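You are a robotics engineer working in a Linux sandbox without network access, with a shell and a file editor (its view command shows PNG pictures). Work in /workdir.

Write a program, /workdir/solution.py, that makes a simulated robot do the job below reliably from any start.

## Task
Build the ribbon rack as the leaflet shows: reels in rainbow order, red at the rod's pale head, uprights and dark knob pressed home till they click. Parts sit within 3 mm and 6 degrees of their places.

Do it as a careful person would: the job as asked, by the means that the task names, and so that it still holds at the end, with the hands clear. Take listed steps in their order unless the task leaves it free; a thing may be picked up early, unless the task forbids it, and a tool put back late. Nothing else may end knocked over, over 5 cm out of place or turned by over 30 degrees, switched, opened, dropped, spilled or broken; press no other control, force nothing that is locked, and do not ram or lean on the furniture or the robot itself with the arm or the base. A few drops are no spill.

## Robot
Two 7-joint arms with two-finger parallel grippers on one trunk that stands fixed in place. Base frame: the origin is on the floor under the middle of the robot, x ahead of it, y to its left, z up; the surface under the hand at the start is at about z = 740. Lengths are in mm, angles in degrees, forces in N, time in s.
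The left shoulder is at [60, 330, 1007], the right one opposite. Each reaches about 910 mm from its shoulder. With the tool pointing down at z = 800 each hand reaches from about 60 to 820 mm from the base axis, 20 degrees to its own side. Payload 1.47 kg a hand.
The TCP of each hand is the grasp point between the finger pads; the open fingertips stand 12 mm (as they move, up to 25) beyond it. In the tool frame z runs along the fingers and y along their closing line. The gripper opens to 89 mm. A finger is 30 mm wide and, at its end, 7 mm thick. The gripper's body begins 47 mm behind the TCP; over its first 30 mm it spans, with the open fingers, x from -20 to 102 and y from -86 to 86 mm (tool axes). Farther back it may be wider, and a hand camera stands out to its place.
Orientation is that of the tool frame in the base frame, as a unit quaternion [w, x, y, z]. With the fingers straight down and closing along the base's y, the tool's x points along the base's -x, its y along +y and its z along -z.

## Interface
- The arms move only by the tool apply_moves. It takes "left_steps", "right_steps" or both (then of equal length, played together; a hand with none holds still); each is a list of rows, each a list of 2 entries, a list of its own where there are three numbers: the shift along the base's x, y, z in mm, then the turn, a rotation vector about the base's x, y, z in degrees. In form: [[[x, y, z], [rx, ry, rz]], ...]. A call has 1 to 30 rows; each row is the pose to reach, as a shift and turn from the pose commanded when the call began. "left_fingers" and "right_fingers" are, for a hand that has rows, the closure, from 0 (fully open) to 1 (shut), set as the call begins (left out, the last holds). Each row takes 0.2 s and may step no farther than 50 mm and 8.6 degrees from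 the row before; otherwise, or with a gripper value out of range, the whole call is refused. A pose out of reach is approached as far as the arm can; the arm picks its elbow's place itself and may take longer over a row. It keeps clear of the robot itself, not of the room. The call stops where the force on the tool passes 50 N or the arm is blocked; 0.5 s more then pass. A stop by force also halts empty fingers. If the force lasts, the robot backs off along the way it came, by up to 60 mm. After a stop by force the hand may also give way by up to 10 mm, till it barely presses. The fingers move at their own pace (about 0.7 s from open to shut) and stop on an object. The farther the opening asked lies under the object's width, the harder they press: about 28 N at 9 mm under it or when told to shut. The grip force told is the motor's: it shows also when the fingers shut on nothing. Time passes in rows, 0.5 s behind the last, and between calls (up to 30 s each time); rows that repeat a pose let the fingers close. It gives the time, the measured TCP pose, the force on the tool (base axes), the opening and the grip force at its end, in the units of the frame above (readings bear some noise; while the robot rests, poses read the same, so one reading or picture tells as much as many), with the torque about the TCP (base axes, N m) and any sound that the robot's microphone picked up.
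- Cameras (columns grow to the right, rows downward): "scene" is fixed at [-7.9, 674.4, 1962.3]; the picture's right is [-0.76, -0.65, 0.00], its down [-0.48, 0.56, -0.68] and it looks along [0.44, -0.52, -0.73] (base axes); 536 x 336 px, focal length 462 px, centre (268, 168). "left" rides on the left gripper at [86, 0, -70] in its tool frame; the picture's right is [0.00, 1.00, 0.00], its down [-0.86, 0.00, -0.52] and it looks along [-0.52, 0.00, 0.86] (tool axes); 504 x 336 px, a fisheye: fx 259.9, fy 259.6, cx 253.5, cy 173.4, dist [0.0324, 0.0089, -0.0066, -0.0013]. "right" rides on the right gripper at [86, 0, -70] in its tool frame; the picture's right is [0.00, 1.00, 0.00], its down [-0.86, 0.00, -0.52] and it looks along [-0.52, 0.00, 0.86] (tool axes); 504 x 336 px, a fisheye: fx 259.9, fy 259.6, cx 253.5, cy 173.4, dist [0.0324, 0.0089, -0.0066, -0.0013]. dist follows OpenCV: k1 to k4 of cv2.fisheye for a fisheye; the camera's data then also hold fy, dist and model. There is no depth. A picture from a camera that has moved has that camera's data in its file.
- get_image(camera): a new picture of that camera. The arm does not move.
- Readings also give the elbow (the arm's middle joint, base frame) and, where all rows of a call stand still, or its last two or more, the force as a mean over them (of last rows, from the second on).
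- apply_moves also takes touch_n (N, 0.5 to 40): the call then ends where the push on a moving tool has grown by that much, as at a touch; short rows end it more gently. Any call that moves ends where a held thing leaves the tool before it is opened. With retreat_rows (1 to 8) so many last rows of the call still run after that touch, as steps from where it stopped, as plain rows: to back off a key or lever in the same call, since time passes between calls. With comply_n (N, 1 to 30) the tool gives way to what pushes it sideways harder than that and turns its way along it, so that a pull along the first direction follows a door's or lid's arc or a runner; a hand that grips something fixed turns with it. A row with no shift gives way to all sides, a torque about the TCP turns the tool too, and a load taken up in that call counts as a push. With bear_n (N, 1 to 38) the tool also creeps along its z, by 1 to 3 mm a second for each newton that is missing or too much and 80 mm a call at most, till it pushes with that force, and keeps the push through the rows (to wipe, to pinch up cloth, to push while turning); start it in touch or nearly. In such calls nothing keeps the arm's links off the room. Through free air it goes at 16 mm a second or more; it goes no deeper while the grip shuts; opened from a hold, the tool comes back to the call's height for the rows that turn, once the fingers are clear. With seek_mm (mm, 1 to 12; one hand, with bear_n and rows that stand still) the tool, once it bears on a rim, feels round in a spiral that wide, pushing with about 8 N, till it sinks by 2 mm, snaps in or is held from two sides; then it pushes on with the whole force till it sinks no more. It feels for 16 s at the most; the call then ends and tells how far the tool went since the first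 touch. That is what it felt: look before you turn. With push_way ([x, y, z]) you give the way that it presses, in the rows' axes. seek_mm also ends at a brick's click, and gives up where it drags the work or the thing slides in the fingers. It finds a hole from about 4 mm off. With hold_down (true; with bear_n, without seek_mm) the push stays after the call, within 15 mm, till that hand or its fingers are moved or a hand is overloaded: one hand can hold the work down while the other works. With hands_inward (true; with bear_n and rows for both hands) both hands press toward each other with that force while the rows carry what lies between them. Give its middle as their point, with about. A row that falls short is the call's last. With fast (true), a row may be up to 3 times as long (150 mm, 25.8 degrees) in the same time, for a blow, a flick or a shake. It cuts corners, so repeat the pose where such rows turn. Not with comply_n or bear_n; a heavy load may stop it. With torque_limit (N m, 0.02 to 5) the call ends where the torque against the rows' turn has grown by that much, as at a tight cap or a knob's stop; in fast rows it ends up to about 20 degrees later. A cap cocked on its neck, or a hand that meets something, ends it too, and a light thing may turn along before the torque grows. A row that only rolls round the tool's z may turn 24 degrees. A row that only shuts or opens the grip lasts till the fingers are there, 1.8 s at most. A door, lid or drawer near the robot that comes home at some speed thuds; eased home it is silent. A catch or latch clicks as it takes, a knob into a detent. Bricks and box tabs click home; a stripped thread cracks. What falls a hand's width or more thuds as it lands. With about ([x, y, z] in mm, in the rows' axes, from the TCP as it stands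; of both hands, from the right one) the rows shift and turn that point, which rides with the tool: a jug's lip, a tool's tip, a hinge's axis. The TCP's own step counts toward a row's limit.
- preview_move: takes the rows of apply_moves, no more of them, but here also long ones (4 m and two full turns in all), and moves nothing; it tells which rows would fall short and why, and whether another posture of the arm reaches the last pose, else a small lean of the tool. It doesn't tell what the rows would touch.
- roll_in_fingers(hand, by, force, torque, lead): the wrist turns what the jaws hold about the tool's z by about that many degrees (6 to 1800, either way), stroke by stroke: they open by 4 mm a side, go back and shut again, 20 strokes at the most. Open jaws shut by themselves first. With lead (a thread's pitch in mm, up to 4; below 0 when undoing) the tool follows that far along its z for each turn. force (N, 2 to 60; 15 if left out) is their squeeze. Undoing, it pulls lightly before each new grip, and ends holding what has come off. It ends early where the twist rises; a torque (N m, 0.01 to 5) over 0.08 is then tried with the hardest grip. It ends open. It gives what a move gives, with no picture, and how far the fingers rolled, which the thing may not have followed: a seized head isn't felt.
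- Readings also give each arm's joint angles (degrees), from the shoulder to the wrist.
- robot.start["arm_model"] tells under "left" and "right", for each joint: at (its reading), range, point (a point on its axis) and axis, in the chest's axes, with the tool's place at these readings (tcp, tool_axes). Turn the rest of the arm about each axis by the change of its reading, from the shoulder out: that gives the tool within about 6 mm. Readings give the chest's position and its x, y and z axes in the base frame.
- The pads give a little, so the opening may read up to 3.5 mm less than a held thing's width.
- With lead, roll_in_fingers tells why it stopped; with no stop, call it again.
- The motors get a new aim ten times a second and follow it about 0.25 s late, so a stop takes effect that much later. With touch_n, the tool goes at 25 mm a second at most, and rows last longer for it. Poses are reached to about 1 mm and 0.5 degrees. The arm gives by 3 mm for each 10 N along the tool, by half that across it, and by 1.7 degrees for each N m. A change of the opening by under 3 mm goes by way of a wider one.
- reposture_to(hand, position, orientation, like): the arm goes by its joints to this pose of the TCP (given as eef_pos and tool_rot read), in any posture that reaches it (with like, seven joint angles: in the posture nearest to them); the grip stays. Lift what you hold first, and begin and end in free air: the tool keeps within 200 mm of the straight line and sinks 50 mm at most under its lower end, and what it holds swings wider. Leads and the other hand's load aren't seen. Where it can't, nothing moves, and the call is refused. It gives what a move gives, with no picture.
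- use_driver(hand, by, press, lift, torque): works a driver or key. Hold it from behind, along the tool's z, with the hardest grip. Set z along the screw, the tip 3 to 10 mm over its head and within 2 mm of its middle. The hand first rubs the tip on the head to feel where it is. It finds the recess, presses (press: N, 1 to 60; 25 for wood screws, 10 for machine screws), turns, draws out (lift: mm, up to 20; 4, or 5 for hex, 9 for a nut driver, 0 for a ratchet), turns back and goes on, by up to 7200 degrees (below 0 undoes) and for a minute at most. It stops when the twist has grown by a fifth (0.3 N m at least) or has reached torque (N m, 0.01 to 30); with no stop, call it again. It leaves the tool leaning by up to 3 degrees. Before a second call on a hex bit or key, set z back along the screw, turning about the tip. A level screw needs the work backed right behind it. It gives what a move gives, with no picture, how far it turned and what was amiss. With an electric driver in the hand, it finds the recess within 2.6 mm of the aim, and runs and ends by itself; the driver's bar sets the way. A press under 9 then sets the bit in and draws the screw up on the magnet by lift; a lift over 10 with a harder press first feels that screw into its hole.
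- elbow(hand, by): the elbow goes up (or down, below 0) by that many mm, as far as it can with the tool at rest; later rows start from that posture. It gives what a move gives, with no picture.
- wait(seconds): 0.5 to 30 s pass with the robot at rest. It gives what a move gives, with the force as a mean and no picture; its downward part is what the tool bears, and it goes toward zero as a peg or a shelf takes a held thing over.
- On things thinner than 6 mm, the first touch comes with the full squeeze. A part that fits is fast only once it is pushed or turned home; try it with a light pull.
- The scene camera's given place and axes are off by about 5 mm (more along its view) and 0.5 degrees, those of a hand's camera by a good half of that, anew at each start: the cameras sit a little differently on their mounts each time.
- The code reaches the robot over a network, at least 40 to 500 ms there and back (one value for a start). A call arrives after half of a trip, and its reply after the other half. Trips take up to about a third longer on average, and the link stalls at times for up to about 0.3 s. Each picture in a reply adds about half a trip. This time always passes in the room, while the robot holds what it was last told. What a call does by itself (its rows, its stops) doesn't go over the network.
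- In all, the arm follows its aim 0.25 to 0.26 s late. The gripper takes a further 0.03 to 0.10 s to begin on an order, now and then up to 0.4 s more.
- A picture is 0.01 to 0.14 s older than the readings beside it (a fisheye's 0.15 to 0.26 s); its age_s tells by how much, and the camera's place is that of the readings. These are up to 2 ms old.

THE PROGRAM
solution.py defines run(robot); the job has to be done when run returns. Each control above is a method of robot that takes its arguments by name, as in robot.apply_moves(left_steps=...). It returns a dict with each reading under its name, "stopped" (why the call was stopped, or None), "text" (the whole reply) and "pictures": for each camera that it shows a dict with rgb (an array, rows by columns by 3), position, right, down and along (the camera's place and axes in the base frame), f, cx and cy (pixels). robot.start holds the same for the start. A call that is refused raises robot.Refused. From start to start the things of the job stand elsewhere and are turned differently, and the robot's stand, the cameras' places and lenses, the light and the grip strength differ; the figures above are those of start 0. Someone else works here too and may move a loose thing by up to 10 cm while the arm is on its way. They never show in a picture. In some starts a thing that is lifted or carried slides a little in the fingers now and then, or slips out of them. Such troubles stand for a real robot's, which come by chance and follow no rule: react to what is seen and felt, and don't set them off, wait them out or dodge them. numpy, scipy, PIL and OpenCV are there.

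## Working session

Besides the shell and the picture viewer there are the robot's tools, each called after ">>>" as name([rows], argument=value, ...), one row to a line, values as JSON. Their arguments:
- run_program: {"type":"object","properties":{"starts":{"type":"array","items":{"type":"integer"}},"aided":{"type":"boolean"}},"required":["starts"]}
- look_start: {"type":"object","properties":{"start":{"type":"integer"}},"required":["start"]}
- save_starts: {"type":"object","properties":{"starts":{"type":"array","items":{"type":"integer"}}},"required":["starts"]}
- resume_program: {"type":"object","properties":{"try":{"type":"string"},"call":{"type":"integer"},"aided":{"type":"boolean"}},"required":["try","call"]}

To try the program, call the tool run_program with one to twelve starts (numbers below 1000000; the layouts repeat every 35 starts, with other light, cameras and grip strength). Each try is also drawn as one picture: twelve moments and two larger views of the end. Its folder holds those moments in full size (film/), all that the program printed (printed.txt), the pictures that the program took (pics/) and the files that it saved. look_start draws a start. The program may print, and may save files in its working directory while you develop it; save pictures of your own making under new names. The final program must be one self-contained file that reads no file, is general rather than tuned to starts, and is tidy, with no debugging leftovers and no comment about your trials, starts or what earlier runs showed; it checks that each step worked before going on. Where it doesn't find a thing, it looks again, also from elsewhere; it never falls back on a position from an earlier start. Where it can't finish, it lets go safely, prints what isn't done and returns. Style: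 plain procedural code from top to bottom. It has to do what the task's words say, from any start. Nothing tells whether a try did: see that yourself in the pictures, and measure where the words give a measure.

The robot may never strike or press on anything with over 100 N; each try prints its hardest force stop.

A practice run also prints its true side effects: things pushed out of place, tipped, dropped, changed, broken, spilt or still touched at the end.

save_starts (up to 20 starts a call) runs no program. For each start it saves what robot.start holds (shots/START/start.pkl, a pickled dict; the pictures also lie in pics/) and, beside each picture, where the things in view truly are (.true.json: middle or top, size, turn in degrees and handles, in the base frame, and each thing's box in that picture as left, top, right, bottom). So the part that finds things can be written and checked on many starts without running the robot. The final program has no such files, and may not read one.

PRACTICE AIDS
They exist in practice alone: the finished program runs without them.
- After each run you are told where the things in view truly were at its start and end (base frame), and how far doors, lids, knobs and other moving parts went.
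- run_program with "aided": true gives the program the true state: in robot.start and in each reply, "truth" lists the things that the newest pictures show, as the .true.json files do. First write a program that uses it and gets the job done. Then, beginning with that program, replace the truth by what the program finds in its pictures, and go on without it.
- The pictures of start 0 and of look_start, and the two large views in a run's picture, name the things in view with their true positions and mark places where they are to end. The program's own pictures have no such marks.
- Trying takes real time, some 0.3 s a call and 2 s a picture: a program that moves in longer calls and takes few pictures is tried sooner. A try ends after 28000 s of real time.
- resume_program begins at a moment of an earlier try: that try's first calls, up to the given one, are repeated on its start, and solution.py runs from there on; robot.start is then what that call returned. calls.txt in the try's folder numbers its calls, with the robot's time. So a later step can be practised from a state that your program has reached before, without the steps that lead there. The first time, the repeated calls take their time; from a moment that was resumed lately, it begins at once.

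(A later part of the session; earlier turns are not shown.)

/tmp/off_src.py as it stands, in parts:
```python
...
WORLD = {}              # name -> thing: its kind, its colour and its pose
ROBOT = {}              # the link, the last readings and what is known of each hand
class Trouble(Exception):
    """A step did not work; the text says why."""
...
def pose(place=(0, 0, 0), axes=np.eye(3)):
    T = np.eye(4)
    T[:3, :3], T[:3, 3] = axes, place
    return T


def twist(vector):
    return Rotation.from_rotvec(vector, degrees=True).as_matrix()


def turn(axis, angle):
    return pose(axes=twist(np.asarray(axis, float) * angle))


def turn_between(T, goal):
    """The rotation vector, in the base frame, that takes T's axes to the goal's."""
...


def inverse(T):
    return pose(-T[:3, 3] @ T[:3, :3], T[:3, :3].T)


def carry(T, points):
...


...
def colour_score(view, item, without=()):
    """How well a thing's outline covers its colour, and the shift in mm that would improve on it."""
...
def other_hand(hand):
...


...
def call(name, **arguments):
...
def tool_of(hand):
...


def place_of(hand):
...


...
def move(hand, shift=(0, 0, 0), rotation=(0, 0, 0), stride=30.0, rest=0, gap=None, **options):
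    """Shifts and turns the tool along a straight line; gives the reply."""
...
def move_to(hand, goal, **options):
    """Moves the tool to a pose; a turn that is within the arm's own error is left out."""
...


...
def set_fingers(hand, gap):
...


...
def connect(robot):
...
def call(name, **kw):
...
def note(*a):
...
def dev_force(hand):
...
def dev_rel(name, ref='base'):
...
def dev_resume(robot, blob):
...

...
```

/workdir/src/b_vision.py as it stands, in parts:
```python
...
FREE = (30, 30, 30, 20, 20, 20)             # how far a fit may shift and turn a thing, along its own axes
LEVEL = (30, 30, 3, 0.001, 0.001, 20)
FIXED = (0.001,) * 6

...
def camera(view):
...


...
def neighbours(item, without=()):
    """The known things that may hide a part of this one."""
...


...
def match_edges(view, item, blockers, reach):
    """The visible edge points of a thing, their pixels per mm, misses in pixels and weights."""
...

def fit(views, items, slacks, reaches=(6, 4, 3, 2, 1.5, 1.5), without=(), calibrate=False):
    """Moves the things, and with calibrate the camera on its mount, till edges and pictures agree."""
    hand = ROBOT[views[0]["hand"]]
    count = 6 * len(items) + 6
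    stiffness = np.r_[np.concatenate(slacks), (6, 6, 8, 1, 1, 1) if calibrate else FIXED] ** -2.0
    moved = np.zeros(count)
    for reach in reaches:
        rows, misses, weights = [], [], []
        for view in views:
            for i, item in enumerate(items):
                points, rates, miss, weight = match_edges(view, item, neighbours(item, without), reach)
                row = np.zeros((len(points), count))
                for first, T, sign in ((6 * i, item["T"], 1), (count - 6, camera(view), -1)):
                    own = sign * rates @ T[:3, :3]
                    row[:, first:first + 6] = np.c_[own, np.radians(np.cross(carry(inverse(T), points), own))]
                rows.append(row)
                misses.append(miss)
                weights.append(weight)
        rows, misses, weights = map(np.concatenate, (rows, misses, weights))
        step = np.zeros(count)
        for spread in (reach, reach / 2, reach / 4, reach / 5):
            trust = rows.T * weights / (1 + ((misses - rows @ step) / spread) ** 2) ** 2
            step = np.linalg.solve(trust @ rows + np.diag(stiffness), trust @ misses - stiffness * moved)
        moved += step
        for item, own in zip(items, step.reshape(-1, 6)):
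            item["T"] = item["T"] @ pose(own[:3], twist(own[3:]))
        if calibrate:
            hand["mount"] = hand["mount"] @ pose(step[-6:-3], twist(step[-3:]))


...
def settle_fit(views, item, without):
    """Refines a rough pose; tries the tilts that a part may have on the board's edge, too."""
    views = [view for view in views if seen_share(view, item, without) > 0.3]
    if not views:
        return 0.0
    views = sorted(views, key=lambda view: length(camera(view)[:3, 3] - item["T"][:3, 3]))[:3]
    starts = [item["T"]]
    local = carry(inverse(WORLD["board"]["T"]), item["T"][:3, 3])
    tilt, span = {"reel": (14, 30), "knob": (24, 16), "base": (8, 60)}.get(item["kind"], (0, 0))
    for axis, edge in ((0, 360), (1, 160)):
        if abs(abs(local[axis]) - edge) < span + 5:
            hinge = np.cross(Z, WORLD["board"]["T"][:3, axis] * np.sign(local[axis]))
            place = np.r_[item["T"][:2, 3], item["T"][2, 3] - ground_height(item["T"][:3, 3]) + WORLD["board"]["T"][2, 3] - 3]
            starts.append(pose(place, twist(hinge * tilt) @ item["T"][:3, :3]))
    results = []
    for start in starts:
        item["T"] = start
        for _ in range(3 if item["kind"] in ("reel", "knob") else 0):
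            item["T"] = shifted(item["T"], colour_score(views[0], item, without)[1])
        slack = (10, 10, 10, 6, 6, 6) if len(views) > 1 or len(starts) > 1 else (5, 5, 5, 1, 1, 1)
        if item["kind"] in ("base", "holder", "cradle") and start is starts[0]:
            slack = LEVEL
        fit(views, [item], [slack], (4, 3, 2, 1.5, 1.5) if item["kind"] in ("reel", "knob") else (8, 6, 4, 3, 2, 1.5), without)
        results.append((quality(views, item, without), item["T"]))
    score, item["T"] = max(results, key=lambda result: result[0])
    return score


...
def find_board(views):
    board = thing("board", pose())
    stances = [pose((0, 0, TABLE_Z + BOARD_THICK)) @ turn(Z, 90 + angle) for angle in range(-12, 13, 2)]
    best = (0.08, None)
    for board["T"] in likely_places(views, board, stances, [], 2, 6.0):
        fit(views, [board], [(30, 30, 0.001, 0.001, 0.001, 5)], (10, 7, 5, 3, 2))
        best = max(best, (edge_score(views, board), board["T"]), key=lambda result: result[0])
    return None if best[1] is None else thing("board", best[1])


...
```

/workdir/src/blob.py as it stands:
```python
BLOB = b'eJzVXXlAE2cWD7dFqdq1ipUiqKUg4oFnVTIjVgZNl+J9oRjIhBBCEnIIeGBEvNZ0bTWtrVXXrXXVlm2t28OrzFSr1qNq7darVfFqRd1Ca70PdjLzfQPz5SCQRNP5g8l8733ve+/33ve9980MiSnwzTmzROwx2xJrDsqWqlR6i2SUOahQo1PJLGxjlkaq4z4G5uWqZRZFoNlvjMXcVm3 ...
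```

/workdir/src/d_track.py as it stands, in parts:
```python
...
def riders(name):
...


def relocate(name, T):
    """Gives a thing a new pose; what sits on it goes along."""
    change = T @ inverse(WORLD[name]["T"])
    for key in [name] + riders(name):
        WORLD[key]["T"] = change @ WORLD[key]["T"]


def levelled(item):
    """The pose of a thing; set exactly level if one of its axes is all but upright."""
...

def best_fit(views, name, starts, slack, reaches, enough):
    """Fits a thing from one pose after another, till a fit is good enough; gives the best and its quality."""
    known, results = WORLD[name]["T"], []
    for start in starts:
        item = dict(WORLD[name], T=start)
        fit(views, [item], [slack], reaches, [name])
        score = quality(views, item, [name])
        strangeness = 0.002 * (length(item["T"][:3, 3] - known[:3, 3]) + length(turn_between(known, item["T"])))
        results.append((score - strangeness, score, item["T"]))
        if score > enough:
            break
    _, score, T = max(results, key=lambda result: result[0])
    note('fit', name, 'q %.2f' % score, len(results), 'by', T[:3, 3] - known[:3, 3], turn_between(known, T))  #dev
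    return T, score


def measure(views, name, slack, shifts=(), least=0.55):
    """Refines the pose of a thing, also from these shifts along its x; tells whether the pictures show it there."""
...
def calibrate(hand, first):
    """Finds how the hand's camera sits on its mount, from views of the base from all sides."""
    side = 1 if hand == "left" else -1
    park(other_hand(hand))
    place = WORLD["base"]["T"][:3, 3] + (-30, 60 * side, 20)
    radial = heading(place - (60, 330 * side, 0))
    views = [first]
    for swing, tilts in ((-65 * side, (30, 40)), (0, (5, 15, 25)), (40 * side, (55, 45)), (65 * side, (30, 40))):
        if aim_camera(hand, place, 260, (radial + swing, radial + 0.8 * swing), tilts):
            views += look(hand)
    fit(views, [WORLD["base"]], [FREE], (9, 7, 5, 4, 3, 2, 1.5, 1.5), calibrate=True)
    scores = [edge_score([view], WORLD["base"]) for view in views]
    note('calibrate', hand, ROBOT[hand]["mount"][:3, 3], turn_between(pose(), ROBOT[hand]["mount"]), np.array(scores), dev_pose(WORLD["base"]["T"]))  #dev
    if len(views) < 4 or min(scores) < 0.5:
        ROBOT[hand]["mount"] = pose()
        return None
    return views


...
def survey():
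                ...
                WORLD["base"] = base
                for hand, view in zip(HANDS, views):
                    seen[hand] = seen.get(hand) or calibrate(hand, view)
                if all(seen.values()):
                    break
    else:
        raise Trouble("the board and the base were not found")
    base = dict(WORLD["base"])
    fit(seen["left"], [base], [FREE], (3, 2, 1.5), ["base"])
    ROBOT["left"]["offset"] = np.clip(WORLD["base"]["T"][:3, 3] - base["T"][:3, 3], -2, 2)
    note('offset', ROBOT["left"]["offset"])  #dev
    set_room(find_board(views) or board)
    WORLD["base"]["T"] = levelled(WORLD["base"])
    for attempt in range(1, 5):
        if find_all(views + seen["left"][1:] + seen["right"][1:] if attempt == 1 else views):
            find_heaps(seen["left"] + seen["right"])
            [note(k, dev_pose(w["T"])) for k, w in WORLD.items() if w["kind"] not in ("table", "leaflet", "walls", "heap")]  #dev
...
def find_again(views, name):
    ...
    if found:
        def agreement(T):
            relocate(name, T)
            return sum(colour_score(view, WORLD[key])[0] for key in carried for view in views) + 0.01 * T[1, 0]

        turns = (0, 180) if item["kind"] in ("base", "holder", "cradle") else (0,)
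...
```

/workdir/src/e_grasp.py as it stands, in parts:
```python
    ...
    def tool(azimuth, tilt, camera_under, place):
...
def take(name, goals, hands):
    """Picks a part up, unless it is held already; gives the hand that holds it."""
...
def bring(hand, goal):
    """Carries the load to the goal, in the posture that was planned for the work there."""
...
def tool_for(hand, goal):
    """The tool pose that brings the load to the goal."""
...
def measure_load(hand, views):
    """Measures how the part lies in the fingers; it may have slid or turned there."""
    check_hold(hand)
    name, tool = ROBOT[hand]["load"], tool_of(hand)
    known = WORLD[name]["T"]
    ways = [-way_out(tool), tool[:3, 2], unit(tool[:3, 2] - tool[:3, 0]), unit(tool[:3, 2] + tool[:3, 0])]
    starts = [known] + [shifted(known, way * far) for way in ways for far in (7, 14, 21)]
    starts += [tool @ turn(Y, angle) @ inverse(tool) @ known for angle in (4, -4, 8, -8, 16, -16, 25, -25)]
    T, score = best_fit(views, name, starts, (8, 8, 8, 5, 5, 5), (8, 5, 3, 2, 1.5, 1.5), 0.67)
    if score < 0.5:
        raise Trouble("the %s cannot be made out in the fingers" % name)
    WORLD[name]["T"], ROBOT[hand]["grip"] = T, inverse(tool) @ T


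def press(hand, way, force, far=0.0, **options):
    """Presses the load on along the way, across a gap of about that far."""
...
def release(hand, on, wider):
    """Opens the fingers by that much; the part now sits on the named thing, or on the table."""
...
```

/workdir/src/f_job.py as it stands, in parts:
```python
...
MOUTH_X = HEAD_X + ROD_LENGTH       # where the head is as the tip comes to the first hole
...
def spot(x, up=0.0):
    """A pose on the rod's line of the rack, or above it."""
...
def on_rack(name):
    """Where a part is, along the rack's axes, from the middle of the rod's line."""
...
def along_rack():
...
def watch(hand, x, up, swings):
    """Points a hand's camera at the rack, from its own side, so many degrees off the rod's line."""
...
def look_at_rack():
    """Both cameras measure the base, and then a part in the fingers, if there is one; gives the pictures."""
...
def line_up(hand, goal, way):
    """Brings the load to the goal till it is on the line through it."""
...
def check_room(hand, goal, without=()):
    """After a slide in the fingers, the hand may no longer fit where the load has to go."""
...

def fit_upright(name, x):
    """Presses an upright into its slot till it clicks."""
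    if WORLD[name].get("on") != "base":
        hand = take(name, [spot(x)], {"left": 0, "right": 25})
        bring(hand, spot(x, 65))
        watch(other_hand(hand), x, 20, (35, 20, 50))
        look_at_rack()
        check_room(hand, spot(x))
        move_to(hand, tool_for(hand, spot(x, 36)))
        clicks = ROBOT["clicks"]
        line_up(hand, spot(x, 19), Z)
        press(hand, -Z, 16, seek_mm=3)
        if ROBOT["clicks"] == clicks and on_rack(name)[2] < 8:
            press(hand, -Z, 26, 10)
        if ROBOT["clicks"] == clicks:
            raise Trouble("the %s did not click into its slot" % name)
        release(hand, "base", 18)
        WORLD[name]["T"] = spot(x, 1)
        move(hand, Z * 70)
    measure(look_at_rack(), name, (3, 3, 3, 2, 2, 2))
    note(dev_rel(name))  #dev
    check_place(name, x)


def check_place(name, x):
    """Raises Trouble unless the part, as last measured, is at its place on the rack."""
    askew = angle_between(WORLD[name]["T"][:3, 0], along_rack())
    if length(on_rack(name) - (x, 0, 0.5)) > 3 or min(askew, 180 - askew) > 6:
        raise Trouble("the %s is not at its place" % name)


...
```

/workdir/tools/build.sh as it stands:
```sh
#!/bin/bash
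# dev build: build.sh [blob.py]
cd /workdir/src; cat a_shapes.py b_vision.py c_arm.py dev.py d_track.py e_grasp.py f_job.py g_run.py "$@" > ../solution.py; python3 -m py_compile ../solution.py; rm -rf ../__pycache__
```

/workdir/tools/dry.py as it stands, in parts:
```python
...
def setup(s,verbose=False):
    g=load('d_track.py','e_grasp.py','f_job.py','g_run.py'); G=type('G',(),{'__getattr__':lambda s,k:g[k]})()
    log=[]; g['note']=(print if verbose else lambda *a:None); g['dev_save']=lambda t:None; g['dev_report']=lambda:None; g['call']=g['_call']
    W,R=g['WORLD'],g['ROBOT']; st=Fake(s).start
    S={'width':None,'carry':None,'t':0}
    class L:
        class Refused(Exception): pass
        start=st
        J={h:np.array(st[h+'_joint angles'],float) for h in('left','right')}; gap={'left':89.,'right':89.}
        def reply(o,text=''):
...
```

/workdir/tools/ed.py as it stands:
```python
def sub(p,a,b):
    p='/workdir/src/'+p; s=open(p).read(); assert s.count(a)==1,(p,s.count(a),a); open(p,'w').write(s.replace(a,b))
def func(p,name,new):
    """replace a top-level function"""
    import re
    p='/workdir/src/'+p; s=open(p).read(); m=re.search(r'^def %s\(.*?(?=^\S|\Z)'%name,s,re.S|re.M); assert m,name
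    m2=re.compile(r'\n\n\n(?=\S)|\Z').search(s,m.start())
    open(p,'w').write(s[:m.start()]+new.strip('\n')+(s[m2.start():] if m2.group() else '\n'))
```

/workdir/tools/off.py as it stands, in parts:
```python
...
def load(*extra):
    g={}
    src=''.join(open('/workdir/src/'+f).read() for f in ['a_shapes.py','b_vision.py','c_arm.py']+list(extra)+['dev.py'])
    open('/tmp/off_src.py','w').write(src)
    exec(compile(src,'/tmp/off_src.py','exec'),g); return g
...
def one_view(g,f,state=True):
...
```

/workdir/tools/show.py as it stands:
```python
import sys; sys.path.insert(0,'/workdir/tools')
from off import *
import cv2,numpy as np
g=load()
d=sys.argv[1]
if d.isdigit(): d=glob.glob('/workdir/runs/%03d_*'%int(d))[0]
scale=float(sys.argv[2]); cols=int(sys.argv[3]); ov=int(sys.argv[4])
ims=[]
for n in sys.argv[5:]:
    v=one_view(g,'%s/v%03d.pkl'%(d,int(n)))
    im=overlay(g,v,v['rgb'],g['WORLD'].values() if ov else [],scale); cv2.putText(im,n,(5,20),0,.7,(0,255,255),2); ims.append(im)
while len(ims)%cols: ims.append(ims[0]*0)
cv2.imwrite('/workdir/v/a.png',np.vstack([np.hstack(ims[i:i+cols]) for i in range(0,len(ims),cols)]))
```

```bash
cd /workdir; cp -r src /tmp/src_bak2; python3 - <<'E'
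import sys; sys.path.insert(0,'tools')
from ed import *
func('d_track.py','relocate','''
def relocate(name, T):
    """Gives a thing a new pose; what sits on it goes along."""
    change = T @ inverse(WORLD[name]["T"])
    for key in [name] + riders(name):
        moved = change @ WORLD[key]["T"]
        WORLD[key]["T"] = pose(moved[:3, 3], Rotation.from_matrix(moved[:3, :3]).as_matrix())
''')
sub('b_vision.py','''without=(), calibrate=False):
    """Moves the things, and with calibrate the camera on its mount, till edges and pictures agree."""
    hand = ROBOT[views[0]["hand"]]
    count = 6 * len(items) + 6
    stiffness = np.r_[np.concatenate(slacks), (6, 6, 8, 1, 1, 1) if calibrate else FIXED] ** -2.0
    moved = np.zeros(count)
    for reach in reaches:
        rows, misses, weights = [], [], []
        for view in views:
            for i, item in enumerate(items):
                points, rates, miss, weight = match_edges(view, item, neighbours(item, without), reach)
                row = np.zeros((len(points), count))
                for first, T, sign in ((6 * i, item["T"], 1), (count - 6, camera(view), -1)):
                    own = sign * rates @ T[:3, :3]
                    row[:, first:first + 6] = np.c_[own, np.radians(np.cross(carry(inverse(T), points), own))]
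                rows.append(row)
                misses.append(miss)
                weights.append(weight)
        rows, misses, weights = map(np.concatenate, (rows, misses, weights))
        step = np.zeros(count)
''','''without=(), calibrate=False, about=None):
    """Moves a thing, and with calibrate the camera on its mount, till edges and pictures agree.

    The slack is meant along the thing's own axes, or along those of the pose about.
    """
    hand = ROBOT[views[0]["hand"]]
    pivot = pose() if about is None else inverse(item["T"]) @ about
    stiffness = np.r_[slack, (6, 6, 8, 1, 1, 1) if calibrate else FIXED] ** -2.0
    moved = np.zeros(12)
    for reach in reaches:
        rows, misses, weights = [], [], []
        for view in views:
            points, rates, miss, weight = match_edges(view, item, neighbours(item, without), reach)
            columns = []
            for T, sign in ((item["T"] @ pivot, 1), (camera(view), -1)):
                own = sign * rates @ T[:3, :3]
                columns += [own, np.radians(np.cross(carry(inverse(T), points), own))]
            rows.append(np.hstack(columns))
            misses.append(miss)
            weights.append(weight)
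        rows, misses, weights = map(np.concatenate, (rows, misses, weights))
        step = np.zeros(12)
''')
sub('b_vision.py','def fit(views, items, slacks,','def fit(views, item, slack,')
sub('b_vision.py','''        for item, own in zip(items, step.reshape(-1, 6)):
            item["T"] = item["T"] @ pose(own[:3], twist(own[3:]))
        if calibrate:
            hand["mount"] = hand["mount"] @ pose(step[-6:-3], twist(step[-3:]))''','''        item["T"] = item["T"] @ pivot @ pose(step[:3], twist(step[3:6])) @ inverse(pivot)
        if calibrate:
            hand["mount"] = hand["mount"] @ pose(step[6:9], twist(step[9:]))''')
sub('b_vision.py','fit(views, [item], [slack], (4','fit(views, item, slack, (4')
sub('b_vision.py','fit(views, [board], [(30, 30, 0.001, 0.001, 0.001, 5)],','fit(views, board, (30, 30, 0.001, 0.001, 0.001, 5),')
sub('d_track.py','fit(views, [item], [slack], reaches, [name])','fit(views, item, slack, reaches, [name], about=about)')
sub('d_track.py','def best_fit(views, name, starts, slack, reaches, enough):','def best_fit(views, name, starts, slack, reaches, enough, about=None):')
sub('d_track.py','fit(views, [WORLD["base"]], [FREE],','fit(views, WORLD["base"], FREE,')
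sub('d_track.py','fit(seen["left"], [base], [FREE],','fit(seen["left"], base, FREE,')
sub('e_grasp.py','(8, 8, 8, 5, 5, 5), (8, 5, 3, 2, 1.5, 1.5), 0.67)','PINCHED, (8, 5, 3, 2, 1.5, 1.5), 0.67, tool)')
sub('b_vision.py','FIXED = (0.001,) * 6','PINCHED = (8, 0.2, 8, 0.06, 5, 0.06)        # along the tool\'s axes: what flat pads leave free\nFIXED = (0.001,) * 6')
E
grep -n "fit(" src/*.py | grep -v "^src/t_" | cut -c1-150
cat > tools/load_test.py <<'E'
import sys,re; sys.path.insert(0,'/workdir/tools')
from off import *
import numpy as np
g=load('d_track.py','e_grasp.py','f_job.py'); G=type('G',(),{'__getattr__':lambda s,k:g[k]})()
g['note']=lambda*a:None; os.chdir('/tmp')
kinds=sys.argv[2].split(',')
for d in sorted(glob.glob('/workdir/runs/%s*'%sys.argv[1])):
    fs=sorted(glob.glob(d+'/v*.pkl'))
    for a,b in zip(fs,fs[1:]):
        if int(b[-7:-4])!=int(a[-7:-4])+1: continue
        st=pickle.load(open(b,'rb'))['state']
        busy=[h for h in('left','right') if st['robot'][h]['load']]
        if not busy: continue
        h=busy[0]; n=st['robot'][h]['load']
        if st['world'][n]['kind'] not in kinds: continue
        V=[one_view(g,a),one_view(g,b)]
        G.measure(V,'base',G.LEVEL); tool=G.tool_of(h); K=G.WORLD[n]['T']; out=[]
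        g['note']=lambda*a:out.append(a[2:4])
        try: G.measure_load(h,V)
        except G.Trouble as t: out.append(str(t))
        g['note']=lambda*a:None
        T=G.WORLD[n]['T']; R=tool[:3,:3]
        print(d[-7:],b[-7:-4],n,*out,(T[:3,3]-K[:3,3])@R,G.turn_between(K,T)@R,flush=True)
E
export OMP_NUM_THREADS=1 OPENBLAS_NUM_THREADS=1; python3 tools/load_test.py 016 upright,knob
```

```text
src/b_vision.py:131:def fit(views, item, slack, reaches=(6, 4, 3, 2, 1.5, 1.5), without=(), calibrate=False, about=None):
src/b_vision.py:272:def settle_fit(views, item, without):
src/b_vision.py:294:        fit(views, item, slack, (4, 3, 2, 1.5, 1.5) if item["kind"] in ("reel", "knob") else (8, 6, 4, 3, 2, 1.5), without)
src/b_vision.py:310:            best = max(best, (settle_fit(views, item, [name]) - doubt, item["T"]), key=lambda result: result[0])
src/b_vision.py:330:        fit(views, board, (30, 30, 0.001, 0.001, 0.001, 5), (10, 7, 5, 3, 2))
src/d_track.py:27:def best_fit(views, name, starts, slack, reaches, enough, about=None):
src/d_track.py:32:        fit(views, item, slack, reaches, [name], about=about)
src/d_track.py:46:    T, score = best_fit(views, name, starts, slack, (4, 3, 2, 1.5) if shifts else (6, 4, 3, 2, 1.5, 1.5), 0.72)
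src/d_track.py:70:    fit(views, WORLD["base"], FREE, (9, 7, 5, 4, 3, 2, 1.5, 1.5), calibrate=True)
src/d_track.py:113:    fit(seen["left"], base, FREE, (3, 2, 1.5), ["base"])
src/e_grasp.py:175:    T, score = best_fit(views, name, starts, PINCHED, (8, 5, 3, 2, 1.5, 1.5), 0.67, tool)
_start0 046 upright 2 ('q 0.59', 21) [ 0.24  0.06 -0.49] [-0.   -0.21  0.  ]
_start0 075 upright 1 ('q 0.79', 1) [ 1.42 -0.04 -1.24] [ 0.   -1.12  0.  ]
_start0 310 knob ('q 0.67', 21) [1.44 0.07 0.82] [-0.    1.12 -0.  ]
_start1 047 upright 2 ('q 0.54', 21) [ 1.7   0.08 -1.64] [-0.   -1.49  0.  ]
_start1 074 upright 1 ('q 0.59', 21) [ 0.26  0.03 -1.19] [-0.    0.05  0.  ]
_start1 089 upright 1 ('q 0.42', 21) the upright 1 cannot be made out in the fingers [0. 0. 0.] [0. 0. 0.]
start10 051 upright 2 ('q 0.67', 3) [ 0.83  0.14 22.17] [-0.01 -5.53  0.  ]
start10 074 upright 1 ('q 0.66', 21) [ 1.34  0.27 -1.51] [-0.02 -0.32  0.  ]
start10 306 knob ('q 0.67', 1) [0.77 0.17 0.68] [-0.01  1.29 -0.  ]
start12 048 upright 2 ('q 0.77', 1) [-0.15 -0.35  4.57] [ 0.02 -0.49 -0.01]
start12 073 upright 1 ('q 0.69', 11) [-0.69 -0.25  0.03] [ 0.01 -0.5  -0.  ]
_start2 046 upright 2 ('q 0.60', 21) [ 0.44  0.27 -0.28] [-0.02 -1.28  0.01]
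_start2 070 upright 1 ('q 0.65', 21) [ 0.55 -0.06 -0.72] [ 0.01 -0.29  0.  ]
_start2 086 upright 1 ('q 0.61', 21) [ 1.8   0.01 -0.33] [ 0.   -4.76 -0.  ]
_start2 115 upright 1 ('q 0.77', 1) [ 1.06  0.02 -0.42] [ 0.   -1.07  0.  ]
_start2 409 knob ('q 0.66', 21) [0.94 0.11 0.55] [-0.    1.06 -0.  ]
_start3 051 upright 2 ('q 0.54', 21) [ 1.09  0.02 -0.74] [ 0.   -0.62  0.  ]
_start3 078 upright 1 ('q 0.67', 21) [ 2.71 -0.05 -2.07] [ 0.   -0.13  0.  ]
_start3 304 knob ('q 0.60', 21) [-0.15  0.07 -0.75] [-0.   -2.01 -0.  ]
_start5 068 upright 2 ('q 0.56', 21) [1.08 0.08 0.61] [-0.   -0.04  0.  ]
_start5 095 upright 1 ('q 0.57', 21) [0.83 0.07 4.97] [-0.01 -0.38  0.  ]
_start5 390 knob ('q 0.65', 21) [0.9  0.15 0.35] [-0.01  1.17 -0.  ]
_start9 066 upright 2 ('q 0.68', 1) [ 0.45 -0.23 -1.87] [ 0.01 -0.77 -0.01]
_start9 089 upright 1 ('q 0.78', 1) [ 1.28 -0.05 -1.58] [ 0.   -0.66  0.  ]
_start9 310 knob ('q 0.68', 1) [ 0.27 -0.17  0.09] [0.01 0.91 0.  ]
```

```bash
cd /workdir; sed -i 's/^PINCHED = (8, 0.2, 8, 0.06, 5, 0.06) /PINCHED = (8, 2, 8, 0.1, 5, 0.1)     /' src/b_vision.py; export OMP_NUM_THREADS=1 OPENBLAS_NUM_THREADS=1; python3 tools/load_test.py 016 upright,knob; python3 tools/show.py runs/016_start3 3 1 0 50; python3 - <<'E'
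import cv2
a=cv2.imread('/workdir/v/a.png'); cv2.imwrite('/workdir/v/a.png',a[400:1008,500:1050])
E
```

```text
_start0 046 upright 2 ('q 0.68', 17) [ 0.75  0.51 -2.54] [-0.   -0.93  0.  ]
_start0 075 upright 1 ('q 0.81', 1) [ 0.78 -0.73 -0.77] [ 0.   -0.21  0.  ]
_start0 310 knob ('q 0.71', 1) [0.55 0.96 0.55] [-0.    0.33  0.  ]
_start1 047 upright 2 ('q 0.69', 1) [ 1.16  1.13 -1.3 ] [ 0.   -1.66 -0.  ]
_start1 074 upright 1 ('q 0.75', 1) [ 0.62  1.16 -1.51] [ 0.   -1.16  0.01]
_start1 089 upright 1 ('q 0.41', 21) the upright 1 cannot be made out in the fingers [0. 0. 0.] [0. 0. 0.]
start10 051 upright 2 ('q 0.76', 3) [ 0.7   0.98 22.14] [ 0.   -5.89  0.  ]
start10 074 upright 1 ('q 0.80', 1) [ 1.22  0.71 -1.53] [ 0.01 -0.23  0.01]
start10 306 knob ('q 0.73', 1) [0.62 0.6  0.64] [-0.    0.46  0.  ]
start12 048 upright 2 ('q 0.80', 1) [-0.11 -0.62  4.55] [-0.   -0.44 -0.  ]
start12 073 upright 1 ('q 0.72', 1) [-0.78 -0.62  0.16] [ 0.   -0.04  0.  ]
_start2 046 upright 2 ('q 0.71', 1) [ 0.25  0.78 -0.17] [ 0.01 -1.18  0.  ]
_start2 070 upright 1 ('q 0.74', 1) [ 0.37  0.75 -0.57] [ 0.01 -0.6   0.  ]
_start2 086 upright 1 ('q 0.63', 21) [ 2.41  0.21 -3.24] [-0.01 -6.38 -0.  ]
_start2 115 upright 1 ('q 0.78', 1) [ 1.    0.13 -0.38] [ 0.01 -1.09  0.  ]
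_start2 409 knob ('q 0.69', 1) [0.85 0.47 0.51] [-0.    0.46 -0.  ]
_start3 051 upright 2 ('q 0.65', 21) [ 0.37  1.25 -0.33] [ 0.  -0.9  0. ]
_start3 078 upright 1 ('q 0.68', 1) [ 2.76  1.19 -2.07] [ 0.   -0.87  0.  ]
_start3 304 knob ('q 0.67', 17) [-0.09  1.1  -0.57] [-0.   -3.27  0.  ]
_start5 068 upright 2 ('q 0.74', 1) [ 0.74  1.27 -0.59] [-0.   -1.34  0.  ]
_start5 095 upright 1 ('q 0.73', 1) [0.48 1.19 4.86] [ 0.01 -1.31  0.  ]
_start5 390 knob ('q 0.72', 1) [0.74 0.7  0.28] [-0.    0.54 -0.  ]
_start9 066 upright 2 ('q 0.70', 1) [ 0.47 -0.4  -1.73] [ 0.01 -0.82 -0.  ]
_start9 089 upright 1 ('q 0.78', 1) [ 1.29 -0.1  -1.59] [ 0.01 -0.65  0.  ]
_start9 310 knob ('q 0.71', 1) [ 0.41 -0.51  0.15] [0.   1.17 0.  ]
```

View /workdir/v/a.png

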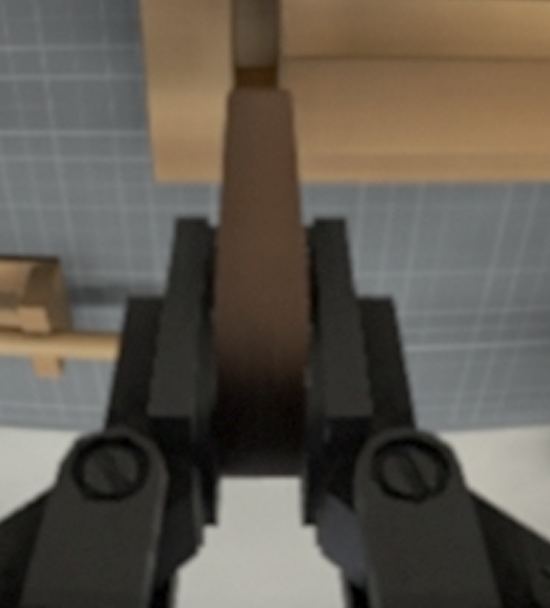

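```bash
cd /workdir; python3 - <<'E'
import pickle,glob
last=None
for f in sorted(glob.glob('runs/016_start12/v*.pkl')):
    d=pickle.load(open(f,'rb')); t=[(x['centre'],x['yaw'],x['tilt']) for x in d['truth'] if 'base' in x['name']]
    if t and t!=last: print(f[-7:-4],t); last=t
E
sed -n 70,143p runs/016_start12/calls.txt | cut -c1-110 | grep -v get_image | head -60
```

```text
004 [([663.0, 50.0, 769.0], -90.0, 0)]
083 [([658.0, 48.0, 798.0], -88.0, 15)]
099 [([659.0, 95.0, 769.0], -85.0, 0)]
70 139.3 s reposture_to
71 140.6 s wait
74 143.1 s apply_moves
75 145.2 s apply_moves
76 155.8 s apply_moves
77 157.9 s apply_moves
78 159.2 s apply_moves
79 160.1 s apply_moves
80 161.6 s apply_moves
81 165.5 s reposture_to
82 166.7 s wait
84 170.9 s reposture_to
85 174.4 s reposture_to
86 175.4 s apply_moves
87 179.4 s reposture_to
88 181.1 s apply_moves
89 182.0 s apply_moves
90 182.9 s apply_moves
91 187.6 s apply_moves
92 189.8 s apply_moves
93 191.1 s apply_moves
94 192.9 s apply_moves
95 194.4 s apply_moves
96 196.7 s reposture_to
97 197.9 s reposture_to
98 199.0 s wait
101 204.0 s reposture_to
102 205.9 s apply_moves
103 207.1 s wait
105 208.5 s apply_moves
106 210.4 s apply_moves
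107 211.9 s apply_moves
108 214.3 s reposture_to
109 215.4 s reposture_to
110 216.6 s wait
113 222.0 s reposture_to
114 224.1 s apply_moves
115 225.3 s wait
117 226.7 s apply_moves
118 228.6 s apply_moves
119 230.1 s apply_moves
120 232.4 s reposture_to
121 233.4 s reposture_to
122 234.6 s wait
125 239.5 s reposture_to
126 241.6 s apply_moves
127 242.8 s wait
129 244.3 s apply_moves
130 246.2 s apply_moves
131 247.1 s apply_moves
132 248.8 s apply_moves
133 251.4 s apply_moves
134 252.8 s reposture_to
135 254.3 s apply_moves
136 256.4 s reposture_to
137 258.9 s apply_moves
138 263.6 s apply_moves
139 265.7 s apply_moves
140 267.1 s apply_moves
141 268.0 s apply_moves
```

View /workdir/runs/016_start12/film.png

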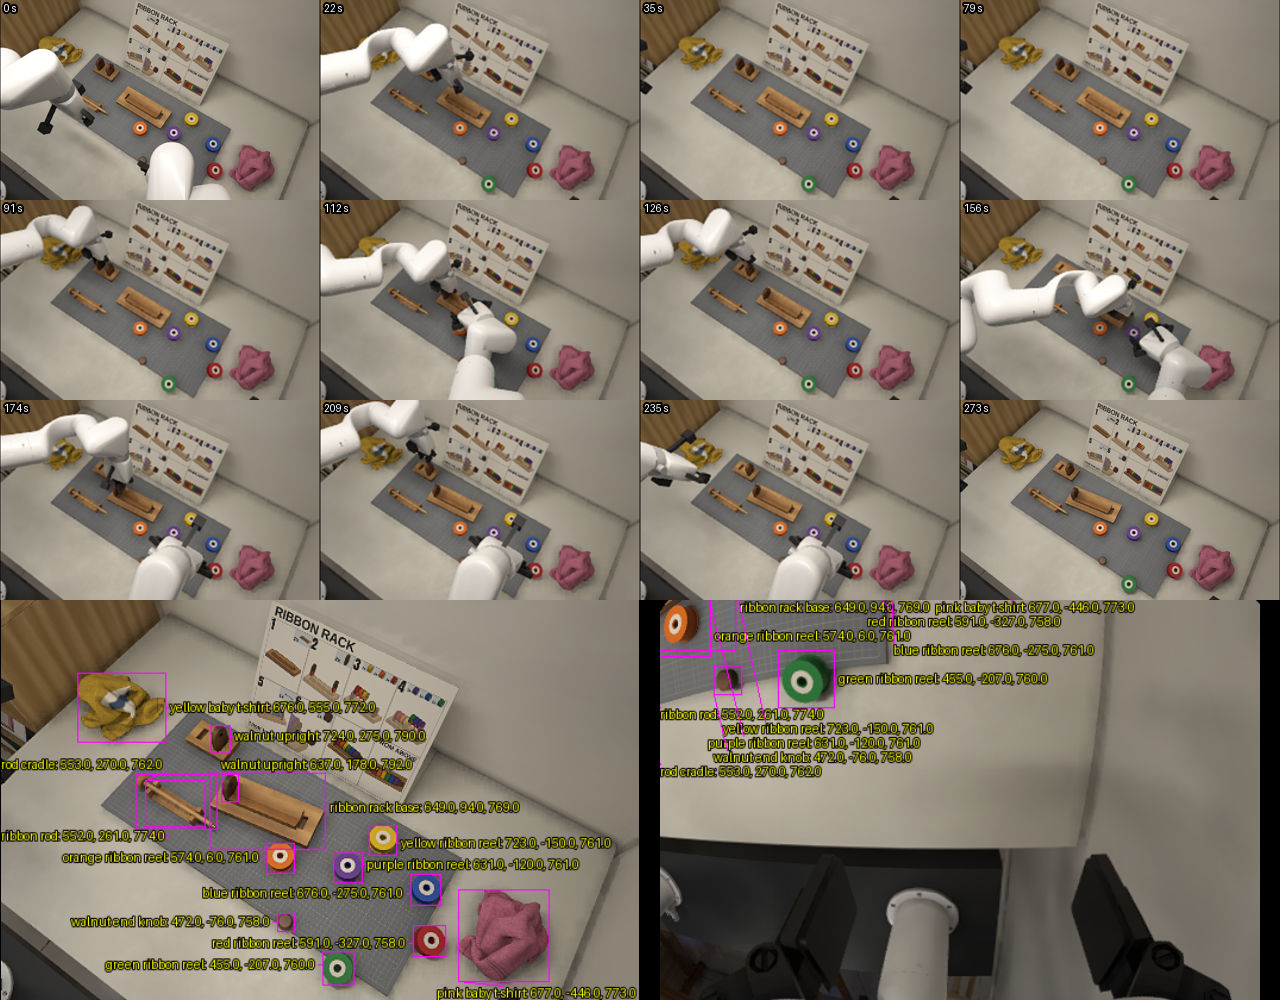

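```bash
cd /workdir; python3 - <<'E'
import sys; sys.path.insert(0,'tools')
from ed import *
sub('e_grasp.py','''    starts += [tool @ turn(Y, angle) @ inverse(tool) @ known for angle in (4, -4, 8, -8, 16, -16, 25, -25)]
    T, score = best_fit(views, name, starts, PINCHED, (8, 5, 3, 2, 1.5, 1.5), 0.67, tool)
''','''    starts += [tool @ turn(Y, sign * angle) @ inverse(tool) @ known for angle in (4, 8, 16, 25, 35, 45) for sign in (1, -1)]
    slack = (8, 2, 8, 1, 5, 1) if name == "rod" else PINCHED
    T, score = best_fit(views, name, starts, slack, (8, 5, 3, 2, 1.5, 1.5), 0.64, tool)
''')
func('f_job.py','fit_upright','''
def fit_upright(name, x):
    """Presses an upright into its slot till it clicks; if need be, the shut fingertips press it home."""
    if WORLD[name].get("on") != "base":
        hand = take(name, [spot(x, 65), spot(x)], {"left": 0, "right": 25})
        bring(hand, spot(x, 65))
        watch(other_hand(hand), x, 20, (35, 20, 50))
        look_at_rack()
        check_room(hand, spot(x))
        move_to(hand, tool_for(hand, spot(x, 36)))
        clicks = ROBOT["clicks"]
        line_up(hand, spot(x, 19), Z)
        press(hand, -Z, 16, seek_mm=3)
        if ROBOT["clicks"] == clicks and on_rack(name)[2] > 9:
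            raise Trouble("the %s did not find its slot" % name)
        release(hand, "base", 18)
        WORLD[name]["T"] = spot(x, 1)
        move(hand, Z * 55)
        if ROBOT["clicks"] == clicks:
            set_fingers(hand, 0)
            move(hand, rest=15, bear_n=25, push_way=[0, 0, -1])
            move(hand, Z * 30)
        if ROBOT["clicks"] == clicks:
            WORLD[name].pop("on")
            raise Trouble("the %s did not click into its slot" % name)
        move(hand, Z * 15)
    measure(look_at_rack(), name, (3, 3, 3, 2, 2, 2))
    note(dev_rel(name))  #dev
    check_place(name, x)
''')
sub('d_track.py','''        def agreement(T):
            relocate(name, T)
            return sum(colour_score(view, WORLD[key])[0] for key in carried for view in views) + 0.01 * T[1, 0]
''','''        before = item["T"][:3, 0]

        def agreement(T):
            relocate(name, T)
            return sum(colour_score(view, WORLD[key])[0] for key in carried for view in views) + T[:3, 0] @ before / 2
''')
E
cat > src/t_rod.py <<'E'

def thread(hand, goal, far, radius, force):
    miss = tool_for(hand, goal)[:3, 3] - place_of(hand)
    miss -= along_rack() * (miss @ along_rack())
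    angles = np.radians(60) * np.arange(int(np.clip(far / 2, 6, 28)))
    circle = radius * np.c_[np.cos(angles), np.sin(angles)] @ goal[:3, 1:3].T
    rows = [[(miss + shift).tolist(), [0, 0, 0]] for shift in np.r_[circle, np.zeros((2, 3))]]
    call("apply_moves", bear_n=force, push_way=(-along_rack()).tolist(), **{hand + "_steps": rows})
    ROBOT[hand]["aim"] = tool_of(hand)
    note('thread', dev_rel('rod'), dev_force(hand))

def run(robot):
    connect(robot); dev_resume(robot, BLOB)
    hand = take("rod", [spot(MOUTH_X + 15), spot(MOUTH_X - 112)], {"left": 0})
    bring(hand, spot(MOUTH_X + 15, 45))
    watch("right", 115, 5, (60, 45, 75))
    look_at_rack()
    move_to(hand, tool_for(hand, spot(MOUTH_X + 12, 0.5)))
    for off, radius, force in TRIALS:
        look_at_rack()
        note('#### trial', off, radius, force)
        goal = lambda x: spot(x) @ pose((0, off[0], off[1] + 0.3))
        line_up(hand, goal(MOUTH_X + 4), along_rack())
        for _ in range(5):
            far = on_rack('rod')[0] - (MOUTH_X - 115)
            if far < 6: break
            thread(hand, goal(0), far, radius, force)
        look_at_rack()
        note('after', dev_rel('rod'))
        move(hand, along_rack() * (MOUTH_X + 12 - on_rack("rod")[0]), stride=10)
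TRIALS = [((0,0),1.5,4), ((2,0),1.5,4), ((-2,0),1.5,4), ((0,2),1.5,4), ((0,-2),1.5,4), ((1.5,1.5),0,4), ((1.5,1.5),0,7), ((1.5,1.5),2.5,5), ((-1.5,-1.5),2.5,5)]
E
python3 tools/blob.py 16 s09 5; tools/build.sh blob.py t_rod.py
```

```text
016_start5 call 270
```

>>> resume_program(try="016_start5", call=270, aided=true)

```text
start 5: the program crashed; ended at 610 s after 76 calls; force stops 0; side effects: rr rod is still touched; picture: runs/017_start5/film.png
truly, at the start (base frame, mm): ribbon rack base middle [659.0, 28.0, 769.0], turned 5.0 degrees; ribbon rod middle [552.0, 311.0, 774.0], turned 0.0 degrees; red ribbon reel middle [636.0, -246.0, 761.0], turned -90.0 degrees; orange ribbon reel middle [471.0, 64.0, 761.0], turned 101.0 degrees; yellow ribbon reel middle [723.0, -100.0, 761.0], turned -90.0 degrees; green ribbon reel middle [456.0, -157.0, 760.0], turned 149.0 degrees; blue ribbon reel middle [741.0, -172.0, 761.0], turned 8.0 degrees; purple ribbon reel middle [644.0, -93.0, 761.0], turned -66.0 degrees; walnut upright middle [723.0, 378.0, 790.0], turned -90.0 degrees; walnut upright middle [723.0, 322.0, 790.0], turned -90.0 degrees; walnut end knob middle [497.0, -26.0, 758.0], turned 26.0 degrees; rod cradle middle [553.0, 320.0, 762.0], turned -90.0 degrees; grey project board middle [623.0, 100.0, 744.0], turned -90.0 degrees
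truly, at the end (base frame, mm): ribbon rack base middle [645.0, 97.0, 769.0], turned -90.0 degrees; ribbon rod middle [645.0, 177.0, 809.0], turned 4.0 degrees; red ribbon reel middle [645.0, 156.0, 808.0], turned 180.0 degrees; orange ribbon reel middle [645.0, 130.0, 808.0], turned 0.0 degrees; yellow ribbon reel middle [645.0, 105.0, 808.0], turned -180.0 degrees; green ribbon reel middle [645.0, 80.0, 808.0], turned 0.0 degrees; blue ribbon reel middle [646.0, 55.0, 807.0], turned 0.0 degrees; purple ribbon reel middle [645.0, 30.0, 808.0], turned -180.0 degrees; walnut upright middle [645.0, 182.0, 792.0], turned -90.0 degrees; walnut upright middle [645.0, 12.0, 792.0], turned -89.0 degrees; walnut end knob middle [497.0, -26.0, 758.0], turned 26.0 degrees; grey project board middle [623.0, 100.0, 744.0], turned -90.0 degrees; rod cradle middle [552.0, 320.0, 762.0], turned -90.0 degrees; upright holder middle [723.0, 349.0, 758.0], turned -90.0 degrees; ribbon rack leaflet middle [896.0, 95.0, 873.0], turned -89.0 degrees; yellow baby t-shirt middle [676.0, 605.0, 772.0]
Traceback (most recent call last):
  File "solution.py", line 1809, in run
    look_at_rack()
    ~~~~~~~~~~~~^^
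  File "solution.py", line 1422, in look_at_rack
    measure_load(hand, views)
    ~~~~~~~~~~~~^^^^^^^^^^^^^
  File "solution.py", line 1346, in measure_load
    raise Trouble("the %s cannot be made out in the fingers" % name)
<run_path>.Trouble: the rod cannot be made out in the fingers
```

```bash
cd /workdir; cat runs/017_start5/log.txt | sed 's/; the commanded pose.*//; s/apply_moves//' | cut -c1-170
```

```text
[270] plan rod 7.8 left 10
[274] fit rod q 0.72 1 by [-1.41 -0.13 -0.98] [ 0.02 -0.    0.01]
[278] closed F[0.6 0.1 0.6] T[0.02 0.02 0.  ] gap 10.0 [-0.04  0.26 -0.24]
[285] fit base q 0.83 1 by [ 0.52 -0.13  0.39] [-0.    0.    0.46]
[285] fit rod q 0.72 1 by [-0.6  -1.73  1.57] [-0.27  0.03 -0.01]
[289] fit base q 0.83 1 by [ 0.07  0.04 -0.13] [-0.  0. -0.]
[289] fit rod q 0.71 1 by [-0.02 -0.17 -0.43] [-0.39  0.   -0.13]
[289] #### trial (0, 0) 1.5 4
[291] thread rod [238.29  -0.49  59.42] rot[-0.   0.2 -0.2] F[-0.2 -0.1  0.9] T[ 0.01  0.02 -0.02] gap 10.0
[292] thread rod [203.42  -0.07  59.7 ] rot[ 0.   0.1 -0.1] F[ 0.1  1.8 -0.4] T[0.07 0.   0.01] gap 10.0
[293] thread rod [191.21  -0.34  59.4 ] rot[ 0.   0.1 -0.1] F[-0.6  2.6  1.6] T[ 0.    0.05 -0.07] gap 10.0
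[294] thread rod [184.33   0.06  59.56] rot[0.  0.1 0. ] F[0.9 2.4 2.4] T[-0.05 -0.02 -0.04] gap 10.0
[295] thread rod [180.23   0.2   59.66] rot[0.  0.1 0. ] F[-1.4  2.8  3.4] T[-0.01 -0.01 -0.06] gap 10.0
[298] fit base q 0.85 1 by [-0.11 -0.49  0.67] [-0.    0.   -0.13]
[298] fit rod q 0.57 25 by [ 0.17 -6.8  -0.08] [-0.28 -0.01  0.05]
[298] after rod [173.62   0.39  58.92] rot[0.  0.3 0.2]
[302] fit base q 0.86 1 by [ 0.21  0.32 -0.08] [-0.    0.   -0.01]
[302] fit rod q 0.69 1 by [0.09 2.55 0.16] [-0.52 -0.01 -0.16]
[302] #### trial (2, 0) 1.5 4
[306] thread rod [236.59   1.47  58.74] rot[-0.2  0.2  0. ] F[ 0.3  0.6 -1.5] T[-0.03 -0.02  0.03] gap 10.0
[307] thread rod [199.94   2.15  59.6 ] rot[-0.1 -0.1 -0.1] F[-0.5  1.2  0.1] T[-0.01  0.03 -0.01] gap 10.0
[308] thread rod [184.54   1.77  59.9 ] rot[ 0.  -0.1 -0.2] F[-1.2  1.7  0.5] T[ 0.    0.01 -0.08] gap 10.0
[309] thread rod [179.12   1.87  59.63] rot[-0.   0.  -0.1] F[-1.   2.5  2.7] T[-0.05  0.   -0.08] gap 10.0
[310] thread rod [175.49   1.8   59.42] rot[-0.2  0.2 -0. ] F[-1.3  3.   4.5] T[-0.07  0.   -0.02] gap 10.0
[313] fit base q 0.80 1 by [-1.27 -0.33  0.29] [-0.    0.    0.49]
[313] fit rod q 0.59 25 by [-0.03  1.58 -1.34] [-1.34 -0.01  0.02]
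[313] after rod [177.02  -0.76  58.01] rot[-0.   1.4 -0.6]
[317] fit base q 0.83 1 by [ 0.06  0.26 -0.68] [-0.    0.    0.19]
[317] fit rod q 0.70 1 by [-0.16  2.28  0.11] [-0.46  0.    0.04]
[317] #### trial (-2, 0) 1.5 4
[321] thread rod [255.11  -2.06  59.33] rot[ 0.1 -0.2 -0.1] F[-1.1  0.7 -0.4] T[-0.03  0.   -0.1 ] gap 9.8
[322] thread rod [219.91  -1.76  59.63] rot[ 0.1 -0.2 -0.1] F[-1.6  0.8  0.9] T[-0.03 -0.01 -0.02] gap 9.6
[323] thread rod [201.7   -2.3   59.63] rot[-0.1 -0.2 -0. ] F[-0.8  3.2  2.1] T[-0.04  0.03 -0.09] gap 9.6
[324] thread rod [192.3   -2.12  59.93] rot[-0.1 -0.2 -0. ] F[-0.7  2.5  1.6] T[-0.04  0.01 -0.03] gap 9.6
[325] thread rod [186.88  -2.31  59.87] rot[ 0.  -0.1 -0. ] F[-1.1  3.6  4.6] T[-0.1  -0.01 -0.05] gap 9.6
[328] fit base q 0.86 1 by [ 1.26 -1.    0.62] [-0.    0.   -0.74]
[328] fit rod q 0.64 1 by [ 0.03 -0.13 -0.66] [-0.75 -0.02  0.07]
[328] after rod [187.37   1.31  58.58] rot[0.  0.7 0.8]
[332] fit base q 0.82 1 by [ 0.18  0.22 -0.77] [-0.    0.    0.04]
[332] fit rod q 0.70 1 by [ 0.04  0.88 -1.73] [-1.18 -0.03 -0.01]
[332] #### trial (0, 2) 1.5 4
[340] thread rod [233.66  -0.75  61.85] rot[ 0.1 -0.2  0. ] F[ 0.2 -0.2 -0.2] T[0.07 0.   0.  ] gap 9.6
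[341] thread rod [198.35   0.02  61.09] rot[ 0.2 -0.2 -0. ] F[0.  0.3 0. ] T[ 0.05  0.   -0.01] gap 9.6
[342] thread rod [179.45   1.03  61.58] rot[ 0.2 -0.1  0.1] F[-0.2  0.2 -1.3] T[ 0.1   0.01 -0.01] gap 9.6
[343] thread rod [167.64  -1.15  60.99] rot[ 0.2 -0.2 -0. ] F[-0.7  0.9 -0.1] T[ 0.07  0.02 -0.07] gap 9.6
[346] fit base q 0.83 1 by [ 0.37 -1.03  0.38] [-0.    0.   -0.32]
[346] fit rod q 0.46 25 by [-0.15 -0.93 -4.1 ] [-3.86 -0.03 -0.02]
```

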